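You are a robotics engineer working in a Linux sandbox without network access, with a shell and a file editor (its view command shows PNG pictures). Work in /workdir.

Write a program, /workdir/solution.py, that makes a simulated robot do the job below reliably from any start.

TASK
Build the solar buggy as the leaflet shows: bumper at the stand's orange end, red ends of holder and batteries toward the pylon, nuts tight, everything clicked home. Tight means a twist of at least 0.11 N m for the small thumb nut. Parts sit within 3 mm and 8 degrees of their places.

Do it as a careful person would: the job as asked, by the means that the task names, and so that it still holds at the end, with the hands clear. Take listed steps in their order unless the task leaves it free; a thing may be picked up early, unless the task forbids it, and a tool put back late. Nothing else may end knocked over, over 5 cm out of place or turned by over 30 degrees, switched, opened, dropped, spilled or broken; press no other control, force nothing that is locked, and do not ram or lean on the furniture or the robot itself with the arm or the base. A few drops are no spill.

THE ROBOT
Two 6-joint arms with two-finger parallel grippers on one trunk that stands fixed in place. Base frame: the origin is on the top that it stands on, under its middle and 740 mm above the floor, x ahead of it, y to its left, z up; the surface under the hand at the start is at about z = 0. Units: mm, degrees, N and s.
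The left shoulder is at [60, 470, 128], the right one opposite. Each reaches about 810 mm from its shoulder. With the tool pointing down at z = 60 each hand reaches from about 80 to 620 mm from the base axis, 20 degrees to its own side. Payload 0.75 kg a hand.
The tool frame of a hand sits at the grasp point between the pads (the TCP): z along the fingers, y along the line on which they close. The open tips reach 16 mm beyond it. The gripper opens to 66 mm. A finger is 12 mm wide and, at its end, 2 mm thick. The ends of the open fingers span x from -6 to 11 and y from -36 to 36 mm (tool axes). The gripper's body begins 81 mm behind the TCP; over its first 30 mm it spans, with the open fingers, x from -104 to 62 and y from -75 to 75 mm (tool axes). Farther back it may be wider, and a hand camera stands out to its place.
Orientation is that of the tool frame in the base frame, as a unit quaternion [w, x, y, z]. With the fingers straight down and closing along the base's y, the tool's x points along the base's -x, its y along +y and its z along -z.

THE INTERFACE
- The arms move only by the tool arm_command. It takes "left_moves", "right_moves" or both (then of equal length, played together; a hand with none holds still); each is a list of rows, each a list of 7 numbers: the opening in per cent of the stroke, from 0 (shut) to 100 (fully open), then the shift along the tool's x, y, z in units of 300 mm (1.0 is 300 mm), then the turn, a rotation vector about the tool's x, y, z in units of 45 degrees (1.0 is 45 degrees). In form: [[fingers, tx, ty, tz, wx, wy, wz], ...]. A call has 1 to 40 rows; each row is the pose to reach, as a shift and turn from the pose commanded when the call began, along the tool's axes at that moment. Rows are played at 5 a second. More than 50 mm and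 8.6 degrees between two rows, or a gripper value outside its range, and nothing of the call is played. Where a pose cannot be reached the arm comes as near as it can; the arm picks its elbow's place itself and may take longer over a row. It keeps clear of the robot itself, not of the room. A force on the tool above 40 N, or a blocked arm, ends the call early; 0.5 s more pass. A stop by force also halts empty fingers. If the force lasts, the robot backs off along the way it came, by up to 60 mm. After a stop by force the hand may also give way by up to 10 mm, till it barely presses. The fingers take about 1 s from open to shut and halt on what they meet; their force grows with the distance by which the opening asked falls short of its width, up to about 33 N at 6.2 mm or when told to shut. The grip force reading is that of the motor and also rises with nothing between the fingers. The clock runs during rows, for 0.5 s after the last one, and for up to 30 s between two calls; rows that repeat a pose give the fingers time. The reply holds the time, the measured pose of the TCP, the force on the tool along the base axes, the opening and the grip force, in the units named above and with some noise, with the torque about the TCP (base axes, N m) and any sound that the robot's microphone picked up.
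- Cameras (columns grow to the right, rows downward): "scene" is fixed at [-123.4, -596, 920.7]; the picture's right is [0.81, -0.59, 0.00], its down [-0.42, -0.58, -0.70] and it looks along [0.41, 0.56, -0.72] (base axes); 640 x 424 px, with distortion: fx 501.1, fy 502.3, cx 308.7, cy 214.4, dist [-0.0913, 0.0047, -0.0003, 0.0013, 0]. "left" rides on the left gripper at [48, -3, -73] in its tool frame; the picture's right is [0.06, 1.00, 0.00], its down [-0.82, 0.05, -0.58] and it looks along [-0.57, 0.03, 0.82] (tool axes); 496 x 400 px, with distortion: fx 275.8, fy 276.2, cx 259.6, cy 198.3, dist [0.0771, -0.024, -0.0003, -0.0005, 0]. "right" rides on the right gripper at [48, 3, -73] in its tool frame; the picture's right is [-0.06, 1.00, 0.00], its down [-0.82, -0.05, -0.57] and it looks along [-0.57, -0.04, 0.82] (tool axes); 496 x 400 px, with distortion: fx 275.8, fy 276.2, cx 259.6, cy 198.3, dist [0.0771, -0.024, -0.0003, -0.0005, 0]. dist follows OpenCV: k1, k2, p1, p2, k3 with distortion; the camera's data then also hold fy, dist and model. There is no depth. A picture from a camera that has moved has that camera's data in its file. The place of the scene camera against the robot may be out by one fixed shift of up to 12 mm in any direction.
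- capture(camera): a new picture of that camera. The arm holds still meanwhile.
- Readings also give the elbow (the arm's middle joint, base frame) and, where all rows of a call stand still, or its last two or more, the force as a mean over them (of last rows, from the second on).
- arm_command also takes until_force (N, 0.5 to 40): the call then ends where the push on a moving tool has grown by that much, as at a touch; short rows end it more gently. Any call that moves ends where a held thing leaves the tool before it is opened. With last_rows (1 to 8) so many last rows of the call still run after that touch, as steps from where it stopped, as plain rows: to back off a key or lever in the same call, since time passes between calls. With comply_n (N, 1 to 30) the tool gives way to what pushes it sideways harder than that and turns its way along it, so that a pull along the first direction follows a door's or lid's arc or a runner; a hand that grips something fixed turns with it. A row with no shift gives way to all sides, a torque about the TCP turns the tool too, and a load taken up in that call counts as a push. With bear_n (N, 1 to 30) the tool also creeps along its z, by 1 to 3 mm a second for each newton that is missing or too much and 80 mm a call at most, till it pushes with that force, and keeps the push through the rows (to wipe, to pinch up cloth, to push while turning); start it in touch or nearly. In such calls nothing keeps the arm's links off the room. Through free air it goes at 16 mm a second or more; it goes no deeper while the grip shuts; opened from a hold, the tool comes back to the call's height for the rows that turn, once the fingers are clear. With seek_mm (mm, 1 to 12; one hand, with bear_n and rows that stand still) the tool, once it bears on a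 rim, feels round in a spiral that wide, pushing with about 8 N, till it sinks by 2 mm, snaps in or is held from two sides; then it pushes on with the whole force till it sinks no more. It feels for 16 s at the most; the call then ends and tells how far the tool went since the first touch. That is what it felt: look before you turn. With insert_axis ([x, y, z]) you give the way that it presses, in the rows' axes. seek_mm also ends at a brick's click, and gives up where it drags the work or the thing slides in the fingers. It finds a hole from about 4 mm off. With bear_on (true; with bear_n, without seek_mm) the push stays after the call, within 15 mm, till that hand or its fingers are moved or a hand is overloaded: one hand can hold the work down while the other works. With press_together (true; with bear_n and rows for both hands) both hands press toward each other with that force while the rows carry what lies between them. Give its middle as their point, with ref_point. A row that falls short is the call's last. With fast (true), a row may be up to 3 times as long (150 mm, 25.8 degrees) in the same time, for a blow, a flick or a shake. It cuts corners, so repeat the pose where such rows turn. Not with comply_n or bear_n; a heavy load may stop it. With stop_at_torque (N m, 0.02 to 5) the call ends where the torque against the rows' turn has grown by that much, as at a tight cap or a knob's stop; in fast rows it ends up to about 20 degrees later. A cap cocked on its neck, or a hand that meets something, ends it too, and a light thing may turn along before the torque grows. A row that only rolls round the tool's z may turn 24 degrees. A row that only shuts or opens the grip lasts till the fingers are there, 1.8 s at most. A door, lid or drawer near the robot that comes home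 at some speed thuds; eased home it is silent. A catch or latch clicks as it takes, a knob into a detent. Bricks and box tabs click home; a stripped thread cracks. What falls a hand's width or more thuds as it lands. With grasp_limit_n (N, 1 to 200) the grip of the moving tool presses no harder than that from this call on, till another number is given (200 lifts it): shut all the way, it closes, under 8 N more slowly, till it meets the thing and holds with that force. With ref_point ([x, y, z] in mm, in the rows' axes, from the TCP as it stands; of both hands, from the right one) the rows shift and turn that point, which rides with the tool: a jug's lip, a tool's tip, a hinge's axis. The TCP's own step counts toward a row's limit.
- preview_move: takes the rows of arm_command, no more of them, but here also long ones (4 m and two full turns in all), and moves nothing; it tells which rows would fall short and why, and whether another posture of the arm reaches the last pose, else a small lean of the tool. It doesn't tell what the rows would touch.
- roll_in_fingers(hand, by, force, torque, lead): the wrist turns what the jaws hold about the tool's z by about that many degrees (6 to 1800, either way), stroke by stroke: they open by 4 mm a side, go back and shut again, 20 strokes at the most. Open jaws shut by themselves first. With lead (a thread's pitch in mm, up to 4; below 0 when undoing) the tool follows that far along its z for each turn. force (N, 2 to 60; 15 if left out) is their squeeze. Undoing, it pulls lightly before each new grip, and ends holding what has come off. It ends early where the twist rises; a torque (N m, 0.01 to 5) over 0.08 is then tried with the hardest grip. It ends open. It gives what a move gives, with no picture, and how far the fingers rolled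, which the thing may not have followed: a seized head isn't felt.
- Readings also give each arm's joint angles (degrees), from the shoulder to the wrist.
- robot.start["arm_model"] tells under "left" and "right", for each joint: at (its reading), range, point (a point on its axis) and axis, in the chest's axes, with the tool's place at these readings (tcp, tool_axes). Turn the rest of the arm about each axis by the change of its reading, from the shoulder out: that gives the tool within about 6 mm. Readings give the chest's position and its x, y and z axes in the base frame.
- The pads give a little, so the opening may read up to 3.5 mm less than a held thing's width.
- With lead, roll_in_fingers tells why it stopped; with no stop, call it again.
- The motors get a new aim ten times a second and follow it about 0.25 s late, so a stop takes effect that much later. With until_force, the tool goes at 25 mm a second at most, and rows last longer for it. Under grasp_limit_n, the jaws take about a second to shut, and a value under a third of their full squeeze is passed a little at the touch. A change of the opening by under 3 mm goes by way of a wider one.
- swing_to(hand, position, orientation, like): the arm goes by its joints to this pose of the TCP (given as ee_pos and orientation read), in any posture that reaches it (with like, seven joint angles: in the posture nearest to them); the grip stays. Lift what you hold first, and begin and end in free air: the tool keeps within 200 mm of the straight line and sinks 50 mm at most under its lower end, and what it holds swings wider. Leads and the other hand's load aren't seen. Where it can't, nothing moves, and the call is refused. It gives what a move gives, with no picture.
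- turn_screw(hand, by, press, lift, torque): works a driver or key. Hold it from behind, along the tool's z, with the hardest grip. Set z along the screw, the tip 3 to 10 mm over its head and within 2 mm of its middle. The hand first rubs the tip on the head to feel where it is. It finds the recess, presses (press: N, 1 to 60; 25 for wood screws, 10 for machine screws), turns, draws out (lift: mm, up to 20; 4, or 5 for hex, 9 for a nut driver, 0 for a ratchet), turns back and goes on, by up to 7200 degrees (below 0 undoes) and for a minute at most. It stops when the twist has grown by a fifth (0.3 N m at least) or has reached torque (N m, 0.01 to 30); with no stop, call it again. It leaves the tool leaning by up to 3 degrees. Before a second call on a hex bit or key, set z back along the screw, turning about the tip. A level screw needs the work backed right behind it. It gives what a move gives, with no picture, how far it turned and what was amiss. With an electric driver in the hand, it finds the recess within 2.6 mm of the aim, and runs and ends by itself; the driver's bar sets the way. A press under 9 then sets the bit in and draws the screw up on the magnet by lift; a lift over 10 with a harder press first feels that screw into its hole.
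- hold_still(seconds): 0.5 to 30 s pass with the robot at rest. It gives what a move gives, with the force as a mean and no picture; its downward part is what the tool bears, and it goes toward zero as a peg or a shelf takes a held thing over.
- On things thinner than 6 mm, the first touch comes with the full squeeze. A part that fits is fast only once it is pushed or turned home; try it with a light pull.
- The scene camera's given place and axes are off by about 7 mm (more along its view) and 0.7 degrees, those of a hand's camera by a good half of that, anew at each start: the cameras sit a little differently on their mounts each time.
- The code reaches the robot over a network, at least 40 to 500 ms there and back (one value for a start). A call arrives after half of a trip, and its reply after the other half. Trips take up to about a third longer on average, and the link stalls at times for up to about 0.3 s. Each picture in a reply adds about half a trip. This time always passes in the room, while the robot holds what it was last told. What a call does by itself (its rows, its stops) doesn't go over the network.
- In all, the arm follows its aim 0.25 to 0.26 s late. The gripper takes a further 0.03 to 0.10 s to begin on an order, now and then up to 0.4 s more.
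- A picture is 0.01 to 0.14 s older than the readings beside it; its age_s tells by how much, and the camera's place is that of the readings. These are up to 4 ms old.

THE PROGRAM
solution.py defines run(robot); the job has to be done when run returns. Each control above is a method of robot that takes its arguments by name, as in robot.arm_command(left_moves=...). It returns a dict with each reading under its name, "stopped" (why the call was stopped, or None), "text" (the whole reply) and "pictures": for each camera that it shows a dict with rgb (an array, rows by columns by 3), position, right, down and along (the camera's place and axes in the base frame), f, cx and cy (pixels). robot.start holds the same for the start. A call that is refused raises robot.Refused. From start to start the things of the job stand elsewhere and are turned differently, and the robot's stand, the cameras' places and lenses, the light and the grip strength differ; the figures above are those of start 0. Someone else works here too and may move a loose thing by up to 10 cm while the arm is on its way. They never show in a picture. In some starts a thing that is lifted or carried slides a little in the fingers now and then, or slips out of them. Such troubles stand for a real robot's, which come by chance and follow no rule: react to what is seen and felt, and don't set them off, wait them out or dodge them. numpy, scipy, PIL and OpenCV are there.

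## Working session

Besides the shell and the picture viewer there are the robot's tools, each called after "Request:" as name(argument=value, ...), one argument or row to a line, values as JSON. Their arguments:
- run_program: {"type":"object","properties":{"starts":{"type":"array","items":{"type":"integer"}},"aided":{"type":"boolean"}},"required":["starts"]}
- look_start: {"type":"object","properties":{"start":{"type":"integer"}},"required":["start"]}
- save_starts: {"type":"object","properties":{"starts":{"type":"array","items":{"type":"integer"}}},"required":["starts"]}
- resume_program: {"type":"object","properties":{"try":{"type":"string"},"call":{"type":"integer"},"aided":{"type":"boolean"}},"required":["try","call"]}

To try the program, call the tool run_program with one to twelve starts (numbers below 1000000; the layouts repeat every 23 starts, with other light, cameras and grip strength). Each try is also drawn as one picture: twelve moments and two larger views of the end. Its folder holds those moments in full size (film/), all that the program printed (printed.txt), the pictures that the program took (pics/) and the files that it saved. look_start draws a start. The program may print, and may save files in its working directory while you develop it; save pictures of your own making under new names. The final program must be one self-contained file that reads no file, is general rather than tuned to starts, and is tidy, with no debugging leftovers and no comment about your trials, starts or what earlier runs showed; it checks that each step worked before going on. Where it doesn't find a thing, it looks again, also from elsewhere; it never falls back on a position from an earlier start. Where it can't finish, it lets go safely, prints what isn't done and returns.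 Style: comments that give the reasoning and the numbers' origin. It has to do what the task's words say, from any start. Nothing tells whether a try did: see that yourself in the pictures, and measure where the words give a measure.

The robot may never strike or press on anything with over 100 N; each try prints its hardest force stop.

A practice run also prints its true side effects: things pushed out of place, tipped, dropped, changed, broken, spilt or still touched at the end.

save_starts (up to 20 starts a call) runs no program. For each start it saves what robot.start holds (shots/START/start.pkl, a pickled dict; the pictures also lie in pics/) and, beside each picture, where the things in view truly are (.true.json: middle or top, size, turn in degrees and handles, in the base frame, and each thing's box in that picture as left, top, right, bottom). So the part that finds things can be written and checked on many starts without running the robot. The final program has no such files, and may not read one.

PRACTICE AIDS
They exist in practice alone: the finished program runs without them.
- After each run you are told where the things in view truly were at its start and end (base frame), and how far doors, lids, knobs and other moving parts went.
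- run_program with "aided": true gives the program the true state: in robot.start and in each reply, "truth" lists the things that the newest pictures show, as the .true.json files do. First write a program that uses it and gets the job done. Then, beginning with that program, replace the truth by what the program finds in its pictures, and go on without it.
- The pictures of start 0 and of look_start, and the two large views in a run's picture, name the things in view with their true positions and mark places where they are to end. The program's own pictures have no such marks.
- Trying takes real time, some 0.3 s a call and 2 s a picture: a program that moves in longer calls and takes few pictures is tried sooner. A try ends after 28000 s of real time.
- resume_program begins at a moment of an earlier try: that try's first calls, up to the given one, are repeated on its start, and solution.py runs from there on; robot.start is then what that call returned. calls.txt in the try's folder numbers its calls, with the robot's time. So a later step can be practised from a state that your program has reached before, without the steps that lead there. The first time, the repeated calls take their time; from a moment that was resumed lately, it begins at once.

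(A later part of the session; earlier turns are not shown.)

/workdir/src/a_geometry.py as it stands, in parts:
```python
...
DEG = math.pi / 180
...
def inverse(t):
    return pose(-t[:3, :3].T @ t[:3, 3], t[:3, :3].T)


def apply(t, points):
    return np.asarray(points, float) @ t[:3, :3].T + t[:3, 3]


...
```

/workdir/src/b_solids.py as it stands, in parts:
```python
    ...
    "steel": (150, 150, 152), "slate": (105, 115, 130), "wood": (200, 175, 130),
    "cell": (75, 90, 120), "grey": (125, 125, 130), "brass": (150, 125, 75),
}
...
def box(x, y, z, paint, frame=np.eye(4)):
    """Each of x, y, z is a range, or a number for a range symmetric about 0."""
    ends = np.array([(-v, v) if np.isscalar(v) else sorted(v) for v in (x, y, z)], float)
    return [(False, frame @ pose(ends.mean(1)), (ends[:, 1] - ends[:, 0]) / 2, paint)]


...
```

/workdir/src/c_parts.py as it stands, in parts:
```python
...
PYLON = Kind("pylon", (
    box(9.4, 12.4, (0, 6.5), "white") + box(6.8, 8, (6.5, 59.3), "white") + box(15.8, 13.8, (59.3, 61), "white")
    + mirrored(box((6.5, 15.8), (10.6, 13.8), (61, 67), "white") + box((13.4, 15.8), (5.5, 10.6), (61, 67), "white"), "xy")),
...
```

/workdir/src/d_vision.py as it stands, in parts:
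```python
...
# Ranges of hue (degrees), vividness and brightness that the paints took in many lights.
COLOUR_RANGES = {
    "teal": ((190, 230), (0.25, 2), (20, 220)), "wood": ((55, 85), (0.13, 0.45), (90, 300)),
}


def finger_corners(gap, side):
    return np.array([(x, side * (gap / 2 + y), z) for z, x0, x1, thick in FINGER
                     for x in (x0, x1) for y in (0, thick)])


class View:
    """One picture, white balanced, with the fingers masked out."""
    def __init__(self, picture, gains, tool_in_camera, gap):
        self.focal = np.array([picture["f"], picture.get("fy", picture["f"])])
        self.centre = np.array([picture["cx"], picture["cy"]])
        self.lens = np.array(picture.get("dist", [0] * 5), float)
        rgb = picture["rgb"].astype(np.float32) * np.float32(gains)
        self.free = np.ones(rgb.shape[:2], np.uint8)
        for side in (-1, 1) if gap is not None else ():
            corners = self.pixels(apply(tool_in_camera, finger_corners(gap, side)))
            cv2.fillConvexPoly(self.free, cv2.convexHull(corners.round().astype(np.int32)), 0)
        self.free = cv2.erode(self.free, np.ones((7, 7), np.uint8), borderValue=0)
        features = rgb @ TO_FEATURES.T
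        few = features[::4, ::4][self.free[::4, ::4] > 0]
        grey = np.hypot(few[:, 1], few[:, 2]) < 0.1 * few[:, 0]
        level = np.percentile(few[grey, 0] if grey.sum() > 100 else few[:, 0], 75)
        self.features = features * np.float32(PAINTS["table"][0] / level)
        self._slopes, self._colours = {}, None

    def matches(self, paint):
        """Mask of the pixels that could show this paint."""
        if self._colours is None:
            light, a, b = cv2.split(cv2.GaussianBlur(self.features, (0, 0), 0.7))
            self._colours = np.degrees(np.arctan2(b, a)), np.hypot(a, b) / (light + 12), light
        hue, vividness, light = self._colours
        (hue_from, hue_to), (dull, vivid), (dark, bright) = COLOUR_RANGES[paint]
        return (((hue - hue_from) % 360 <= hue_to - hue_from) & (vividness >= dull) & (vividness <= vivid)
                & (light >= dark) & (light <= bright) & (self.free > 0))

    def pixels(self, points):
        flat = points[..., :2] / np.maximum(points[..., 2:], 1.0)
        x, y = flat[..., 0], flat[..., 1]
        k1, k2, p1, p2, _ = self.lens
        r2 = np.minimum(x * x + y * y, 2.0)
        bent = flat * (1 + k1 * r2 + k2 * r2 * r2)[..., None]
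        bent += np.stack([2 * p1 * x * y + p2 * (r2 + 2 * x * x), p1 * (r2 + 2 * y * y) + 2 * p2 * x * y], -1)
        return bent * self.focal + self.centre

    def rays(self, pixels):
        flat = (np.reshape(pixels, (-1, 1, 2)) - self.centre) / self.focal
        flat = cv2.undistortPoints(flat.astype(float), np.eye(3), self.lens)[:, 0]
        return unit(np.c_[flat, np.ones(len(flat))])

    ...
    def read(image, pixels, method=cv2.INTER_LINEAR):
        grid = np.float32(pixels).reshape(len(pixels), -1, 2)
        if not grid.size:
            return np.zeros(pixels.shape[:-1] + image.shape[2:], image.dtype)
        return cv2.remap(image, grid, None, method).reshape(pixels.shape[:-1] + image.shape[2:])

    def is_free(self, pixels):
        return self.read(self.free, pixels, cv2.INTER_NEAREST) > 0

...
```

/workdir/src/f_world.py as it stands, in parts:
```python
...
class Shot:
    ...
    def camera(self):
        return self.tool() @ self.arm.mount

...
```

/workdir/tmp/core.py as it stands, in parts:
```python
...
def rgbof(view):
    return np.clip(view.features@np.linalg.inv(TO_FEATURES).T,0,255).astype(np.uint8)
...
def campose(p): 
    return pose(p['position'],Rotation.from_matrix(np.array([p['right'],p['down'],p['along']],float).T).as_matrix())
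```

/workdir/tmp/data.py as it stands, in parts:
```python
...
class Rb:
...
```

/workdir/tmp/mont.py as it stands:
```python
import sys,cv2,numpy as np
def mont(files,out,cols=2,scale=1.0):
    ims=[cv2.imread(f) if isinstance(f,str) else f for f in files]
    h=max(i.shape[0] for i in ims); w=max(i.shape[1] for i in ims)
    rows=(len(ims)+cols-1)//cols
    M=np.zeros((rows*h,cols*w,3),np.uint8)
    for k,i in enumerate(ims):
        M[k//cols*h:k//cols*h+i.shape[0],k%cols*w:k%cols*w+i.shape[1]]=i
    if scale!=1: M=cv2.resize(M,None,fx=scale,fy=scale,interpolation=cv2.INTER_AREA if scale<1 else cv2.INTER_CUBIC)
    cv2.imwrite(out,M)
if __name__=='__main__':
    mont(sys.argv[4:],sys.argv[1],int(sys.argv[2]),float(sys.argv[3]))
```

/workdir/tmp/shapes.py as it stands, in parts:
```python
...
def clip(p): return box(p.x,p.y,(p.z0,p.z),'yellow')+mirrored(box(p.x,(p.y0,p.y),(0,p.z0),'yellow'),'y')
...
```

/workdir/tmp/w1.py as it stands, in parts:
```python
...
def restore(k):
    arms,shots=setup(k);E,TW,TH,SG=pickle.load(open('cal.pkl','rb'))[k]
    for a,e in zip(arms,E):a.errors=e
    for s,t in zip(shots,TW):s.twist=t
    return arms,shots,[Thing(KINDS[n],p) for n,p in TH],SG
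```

View /workdir/tmp/m.png

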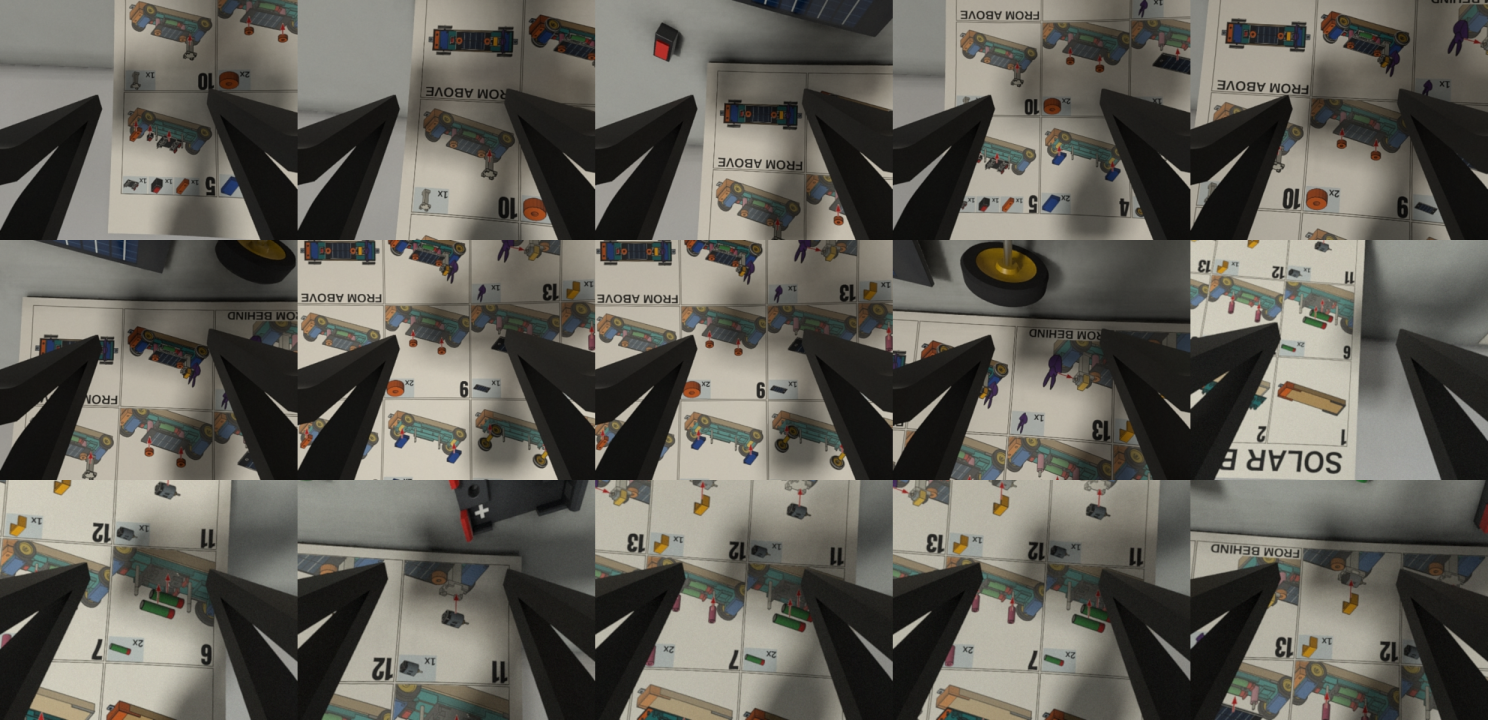

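```bash
cd /workdir/tmp && python3 - <<'E'
from mont import mont
import cv2,numpy as np
def c(n,x0,y0,x1,y1,S=480):
    im=cv2.imread(f'../runs/003_start0/pics/{n}.png')[y0:y1,x0:x1][::-1,::-1]
    im=np.clip(im.astype(float)*190/np.percentile(im,90),0,255).astype(np.uint8)
    s=S/max(im.shape);return cv2.resize(im,None,fx=s,fy=s,interpolation=cv2.INTER_CUBIC)
mont([c('031_left',170,120,330,280),c('038_left',180,120,340,280),c('022_right',210,130,370,290),c('015_right',200,140,360,300),c('013_right',50,0,210,130),c('003_right',200,140,360,300)],'m.png',3)
E
```

```text
(no output)
```

View /workdir/tmp/m.png

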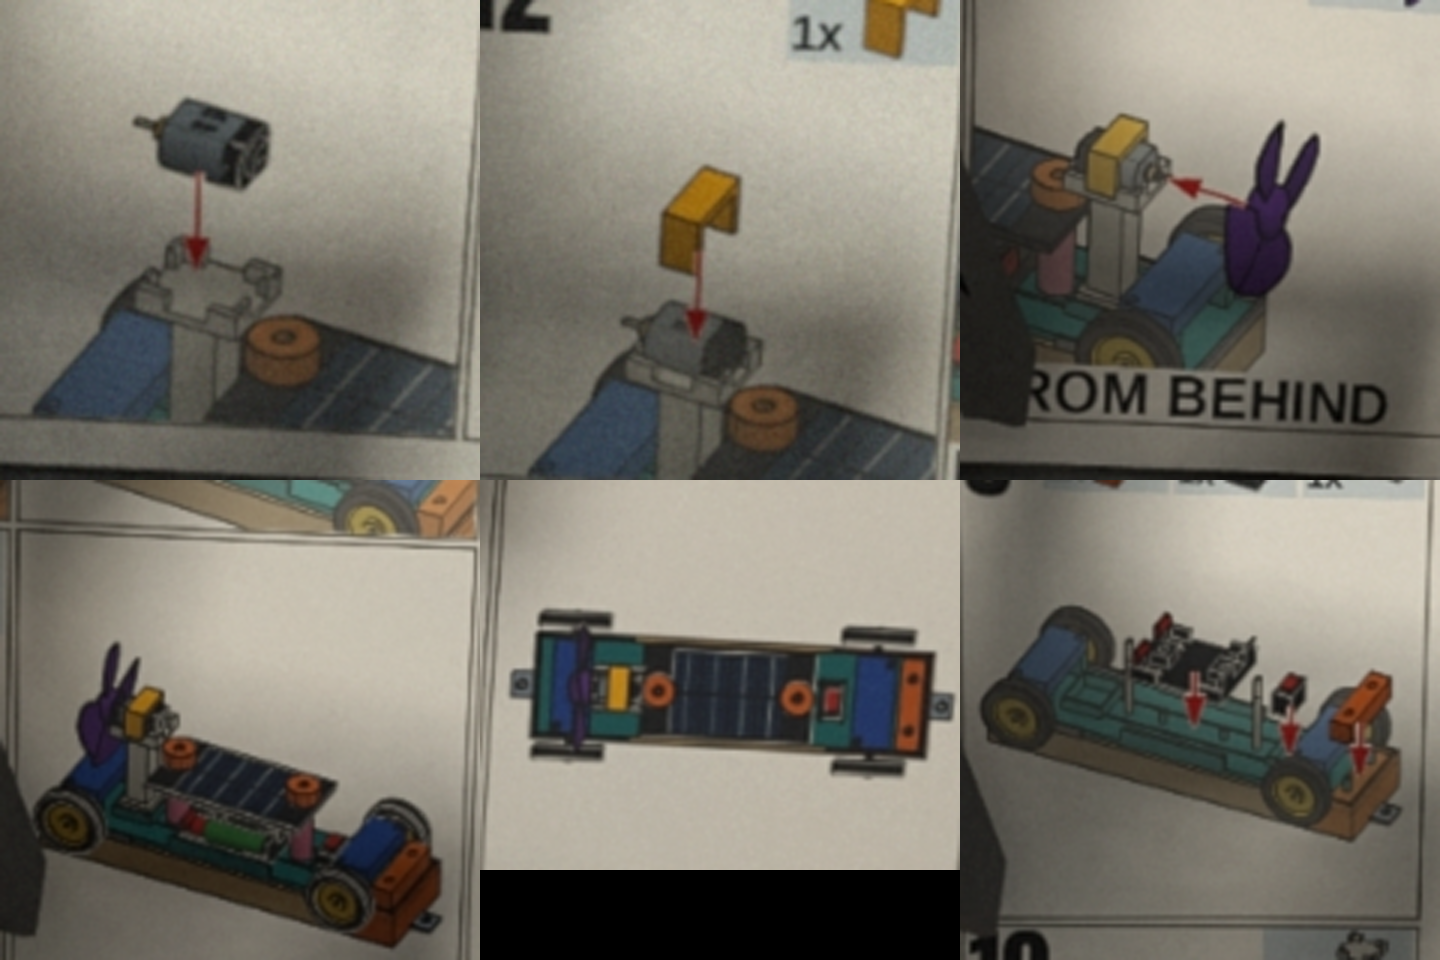

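```bash
cd /workdir && python3 - <<'E'
import re
s=open('src/d_vision.py').read()
a=s.index('COLOUR_RANGES = {');b=s.index('}\n',a)+2
s=s[:a]+'''COLOUR_RANGES = {
    "teal": ((190, 230), (0.25, 2), (20, 220)), "wood": ((55, 85), (0.13, 0.45), (90, 300)),
    "blue": ((238, 268), (0.33, 2), (25, 220)), "cell": ((236, 268), (0.16, 0.55), (25, 110)),
    "green": ((125, 180), (0.14, 2), (25, 230)), "orange": ((40, 62), (0.42, 2), (35, 240)),
    "pink": ((-8, 26), (0.17, 0.5), (40, 240)), "red": ((20, 39), (0.38, 2), (25, 200)),
    "slate": ((222, 272), (0.055, 0.17), (45, 175)), "yellow": ((64, 92), (0.45, 2), (35, 230)),
    "purple": ((280, 325), (0.25, 2), (15, 190)), "black": ((0, 360), (0, 0.14), (0, 78)),
    "white": ((0, 360), (0, 0.09), (90, 400)),
}
'''+s[b:]
open('src/d_vision.py','w').write(s)
E
cd tmp && cat > x1.py <<'E'
from w1 import *
ims=[]
for k in (0,5,8,13):
    arms,shots,things,SG=restore(k)
    for i in (3,4,13,14,15):
        v=shots[i].view;im=rgbof(v)[:,:,::-1].copy()
        light,a,b=cv2.split(cv2.GaussianBlur(v.features,(0,0),1.5));hue=np.degrees(np.arctan2(b,a));viv=np.hypot(a,b)/(light+12)
        warm=(a*math.cos(70*DEG)+b*math.sin(70*DEG))/(light+12)
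        l8=np.clip(cv2.GaussianBlur(v.features[...,0],(0,0),.8),0,255).astype(np.uint8)
        med=cv2.medianBlur(l8,61).astype(float)
        wh=(l8>1.13*med)&(viv<.08)&(v.free>0)
        im[(warm>.035)&(warm<.13)&(abs(hue-70)<35)&(v.free>0)]=(0,255,255)
        im[wh]=(255,0,255)
        ims.append(im)
mont(ims,'m.png',5,.6)
E
python3 x1.py
```

```text
(no output)
```

View /workdir/tmp/m.png

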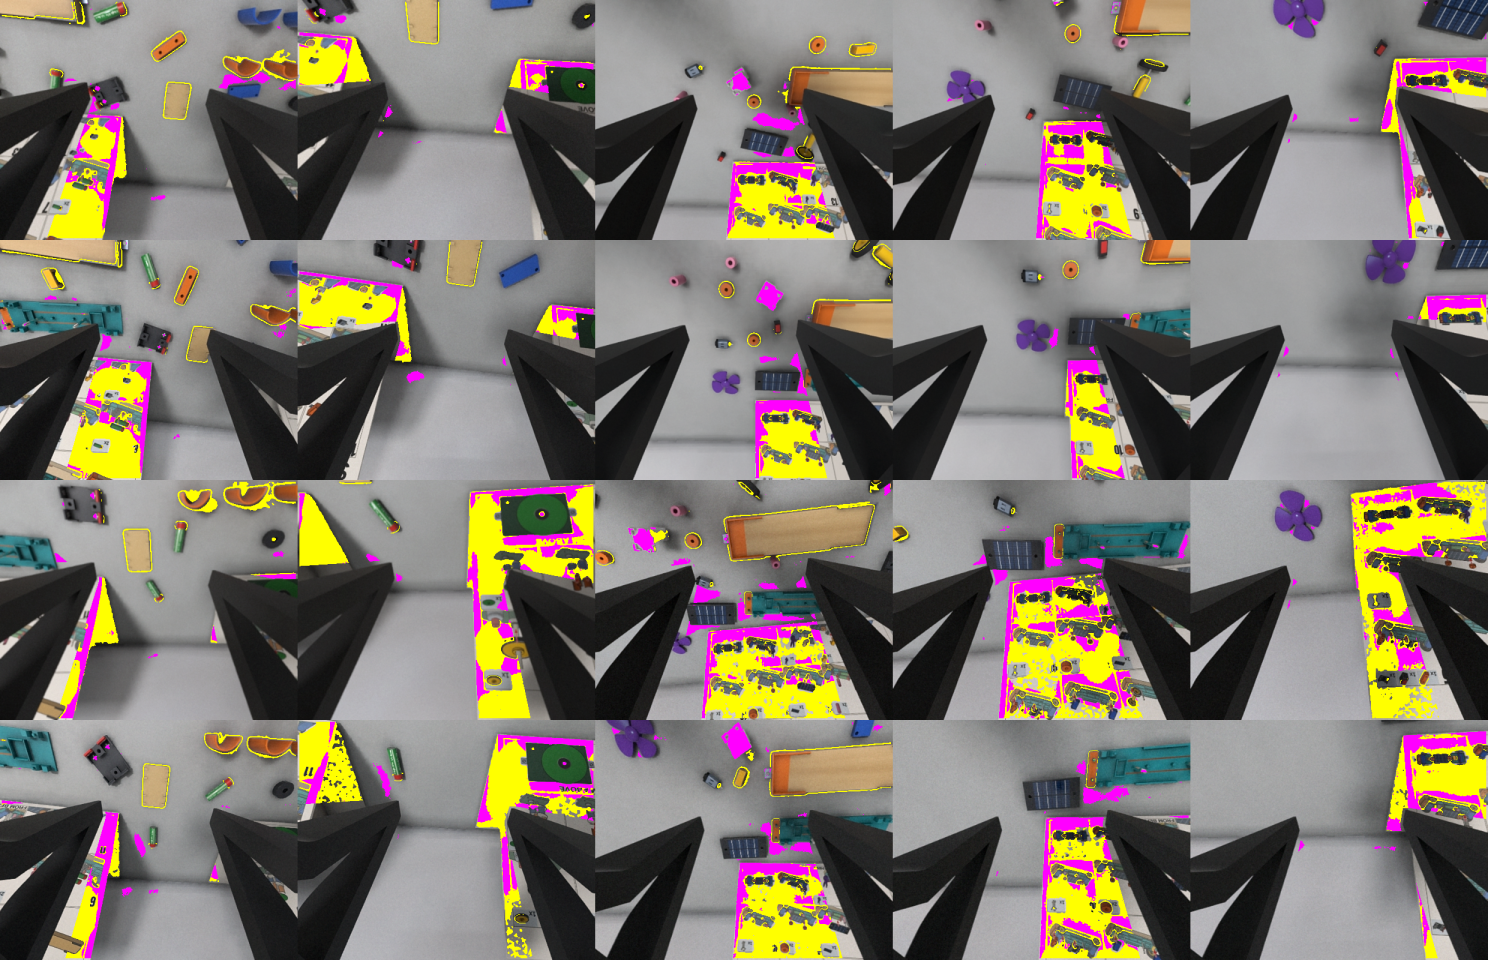

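```bash
cd /workdir && python3 - <<'E'
s=open('src/d_vision.py').read()
a=s.index('    def matches(self, paint):');b=s.index('    def pixels(self, points):')
s=s[:a]+'''    def matches(self, paint):
        """Mask of the pixels that could show this paint."""
        if paint not in self._masks:
            light, a, b = cv2.split(cv2.GaussianBlur(self.features, (0, 0), 1.5 if paint in ("paper", "table") else 0.7))
            hue, vividness = np.degrees(np.arctan2(b, a)), np.hypot(a, b) / (light + 12)
            (hue_from, hue_to), (dull, vivid), (dark, bright) = COLOUR_RANGES[paint]
            if paint == "white":  # it differs from the grey table only by being brighter than its surroundings
                dark = 1.13 * cv2.medianBlur(np.clip(light, 0, 255).astype(np.uint8), 61)
            self._masks[paint] = (((hue - hue_from) % 360 <= hue_to - hue_from) & (vividness >= dull) & (vividness <= vivid)
                                  & (light >= dark) & (light <= bright) & (self.free > 0))
        return self._masks[paint]

'''+s[b:]
s=s.replace("self._slopes, self._colours = {}, None","self._slopes, self._masks = {}, {}")
s=s.replace('''    "white": ((0, 360), (0, 0.09), (90, 400)),
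''','''    "white": ((0, 360), (0, 0.09), (0, 400)), "paper": ((35, 105), (0.035, 0.13), (60, 400)),
    "table": ((0, 360), (0, 0.035), (85, 400)),
''')
open('src/d_vision.py','w').write(s)
s=open('src/b_solids.py').read()
s=s.replace('''"cell": (75, 90, 120), "grey": (125, 125, 130), "brass": (150, 125, 75),''','''"cell": (75, 90, 120), "grey": (125, 125, 130), "brass": (150, 125, 75), "pale": (180, 180, 180),''')
open('src/b_solids.py','w').write(s)
s=open('src/c_parts.py').read()
s=s.replace('''box(9.4, 12.4, (0, 6.5), "white") + box(6.8, 8, (6.5, 59.3), "white")''','''box(9.4, 12.4, (0, 6.5), "pale") + box(6.8, 8, (6.5, 59.3), "pale")''')
open('src/c_parts.py','w').write(s)
E
cd tmp && cat > x2.py <<'E'
from w1 import *
ims=[]
xs=np.arange(30,800,3.);ys=np.arange(-640,700,3.)
for k in map(int,sys.argv[1:]):
    arms,shots,things,SG=restore(k)
    X,Y=np.meshgrid(xs,ys,indexing='ij');P=np.stack([X,Y,0*X+1],-1)
    n=np.zeros(X.shape);tb=n.copy();pp=n.copy()
    for s in shots:
        pc=apply(inverse(s.camera()),P);px=s.view.pixels(pc);ok=s.view.is_free(px)&(pc[...,2]>30)&(np.abs(pc[...,:2]).max(-1)<1.1*pc[...,2])
        n+=ok;tb+=ok*s.view.read(cv2.erode(s.view.matches('table').astype(np.uint8),np.ones((3,3))),px,cv2.INTER_NEAREST);pp+=ok*s.view.read(s.view.matches('paper').astype(np.uint8),px,cv2.INTER_NEAREST)
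    im=np.zeros(X.shape+(3,),np.uint8);im[tb>0]=90;im[tb>1]=140;im[(tb==0)&(n>0)]=(0,0,200);im[(tb==0)&(pp>0.4*n)]=(0,255,255)
    im=im[::-1,::-1].copy();cv2.putText(im,f'{k}',(5,20),0,.7,(255,255,255),2);ims.append(im)
mont(ims,'m.png',3)
E
python3 x2.py 0 1 2 3 4 5 6 7 8 9 10 11
```

```text
(no output)
```

View /workdir/tmp/m.png

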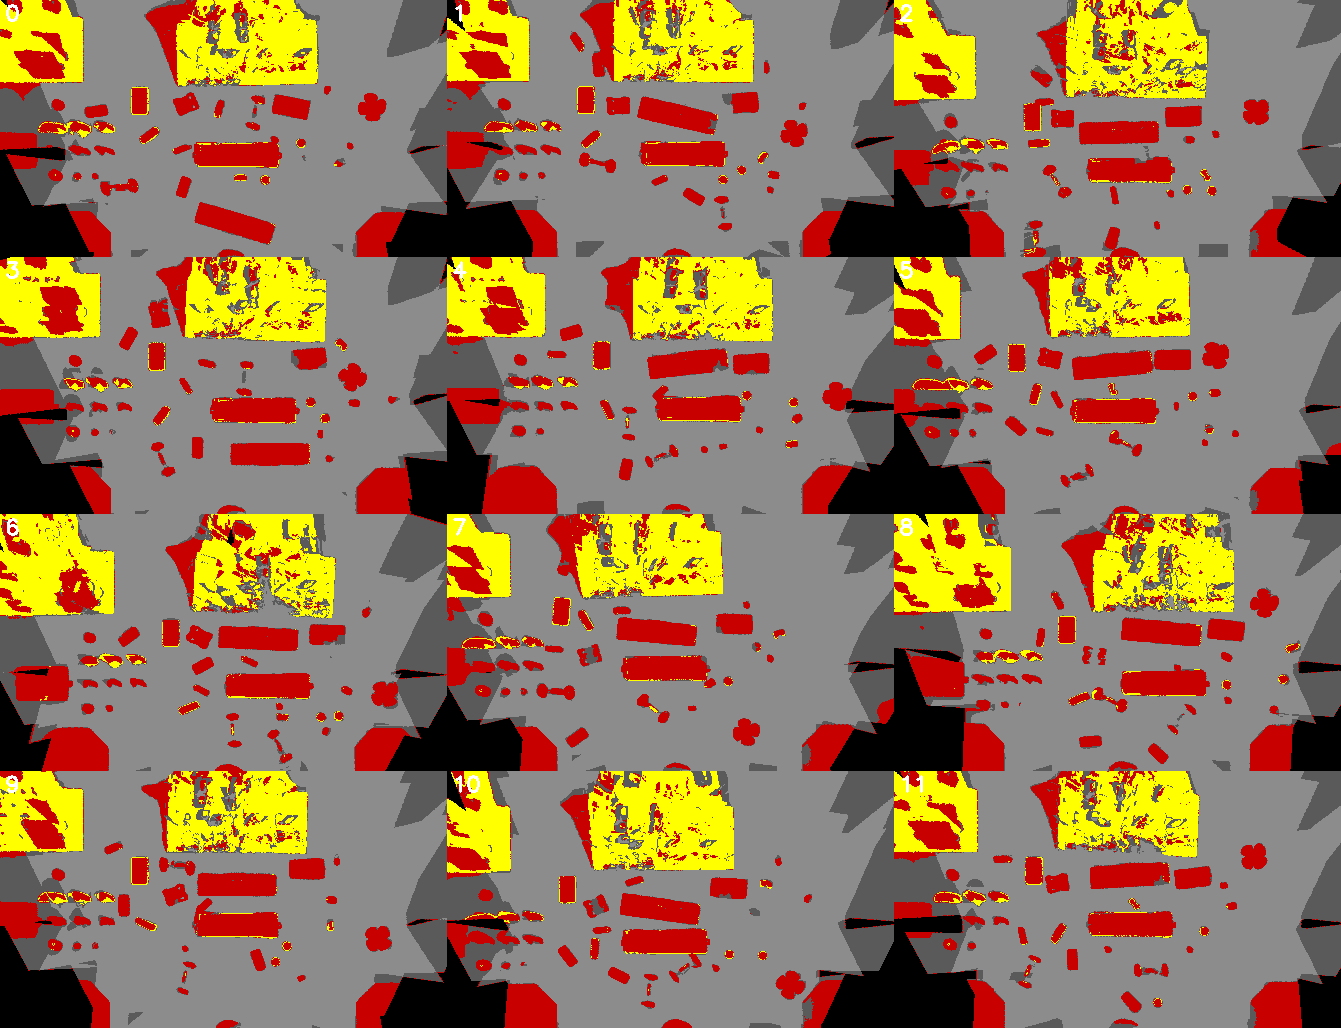

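```bash
cd /workdir/tmp && python3 - <<'E'
from data import *
p=Rb(0).start['pictures']['scene'];v=View(p,np.ones(3),None,None);C=campose(p)
def ray(u,w): return C[:3,:3]@v.rays(np.array([[u,w]],float))[0]
r=ray(490,297);b=C[:3,3]-r*C[2,3]/r[2];print(b)
r=ray(570,171);t=C[:3,3]+r*(b[1]-C[1,3])/r[1];print(t,t-b,np.degrees(np.arctan2((t-b)[2],(t-b)[0])),np.linalg.norm(t-b))
r=ray(396,87);t2=C[:3,3]+r*(t[2]-C[2,3])/r[2];print(t2)
# pole
for px in ((195,340),(195,322),(170,340),(221,335)):
    r=ray(*px);print([ (C[:3,3]+r*(z-C[2,3])/r[2]).round() for z in (0,20,40)])
print(v.pixels(apply(inverse(C),np.array([[0,0,z] for z in (0,20,50,200,400,500,600)]))))
E
cd /workdir && python3 - <<'E'
import cv2
im=cv2.imread('runs/013_start10/pics/000_scene.png');cv2.imwrite('tmp/m.png',cv2.resize(im[130:380,0:330],None,fx=3,fy=3,interpolation=cv2.INTER_CUBIC))
E
```

```text
[ 583.48 -318.28    0.  ]
[ 695.71 -318.28  313.92] [112.23   0.   313.92] 70.32787205771861 333.38252221792357
[626.63  91.34 313.92]
[array([  2., -24.,   0.]), array([ -1., -37.,  20.]), array([ -4., -49.,  40.])]
[array([22., 15.,  0.]), array([19.,  1., 20.]), array([ 16., -12.,  40.])]
[array([-41.,   6.,  -0.]), array([-43.,  -7.,  20.]), array([-45., -20.,  40.])]
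[array([ 52., -46.,  -0.]), array([ 48., -58.,  20.]), array([ 44., -70.,  40.])]
[[188.94 332.09]
 [187.24 327.02]
 [184.6  319.14]
 [169.66 273.91]
 [143.78 193.53]
 [127.4  141.17]
 [108.06  77.66]]
```

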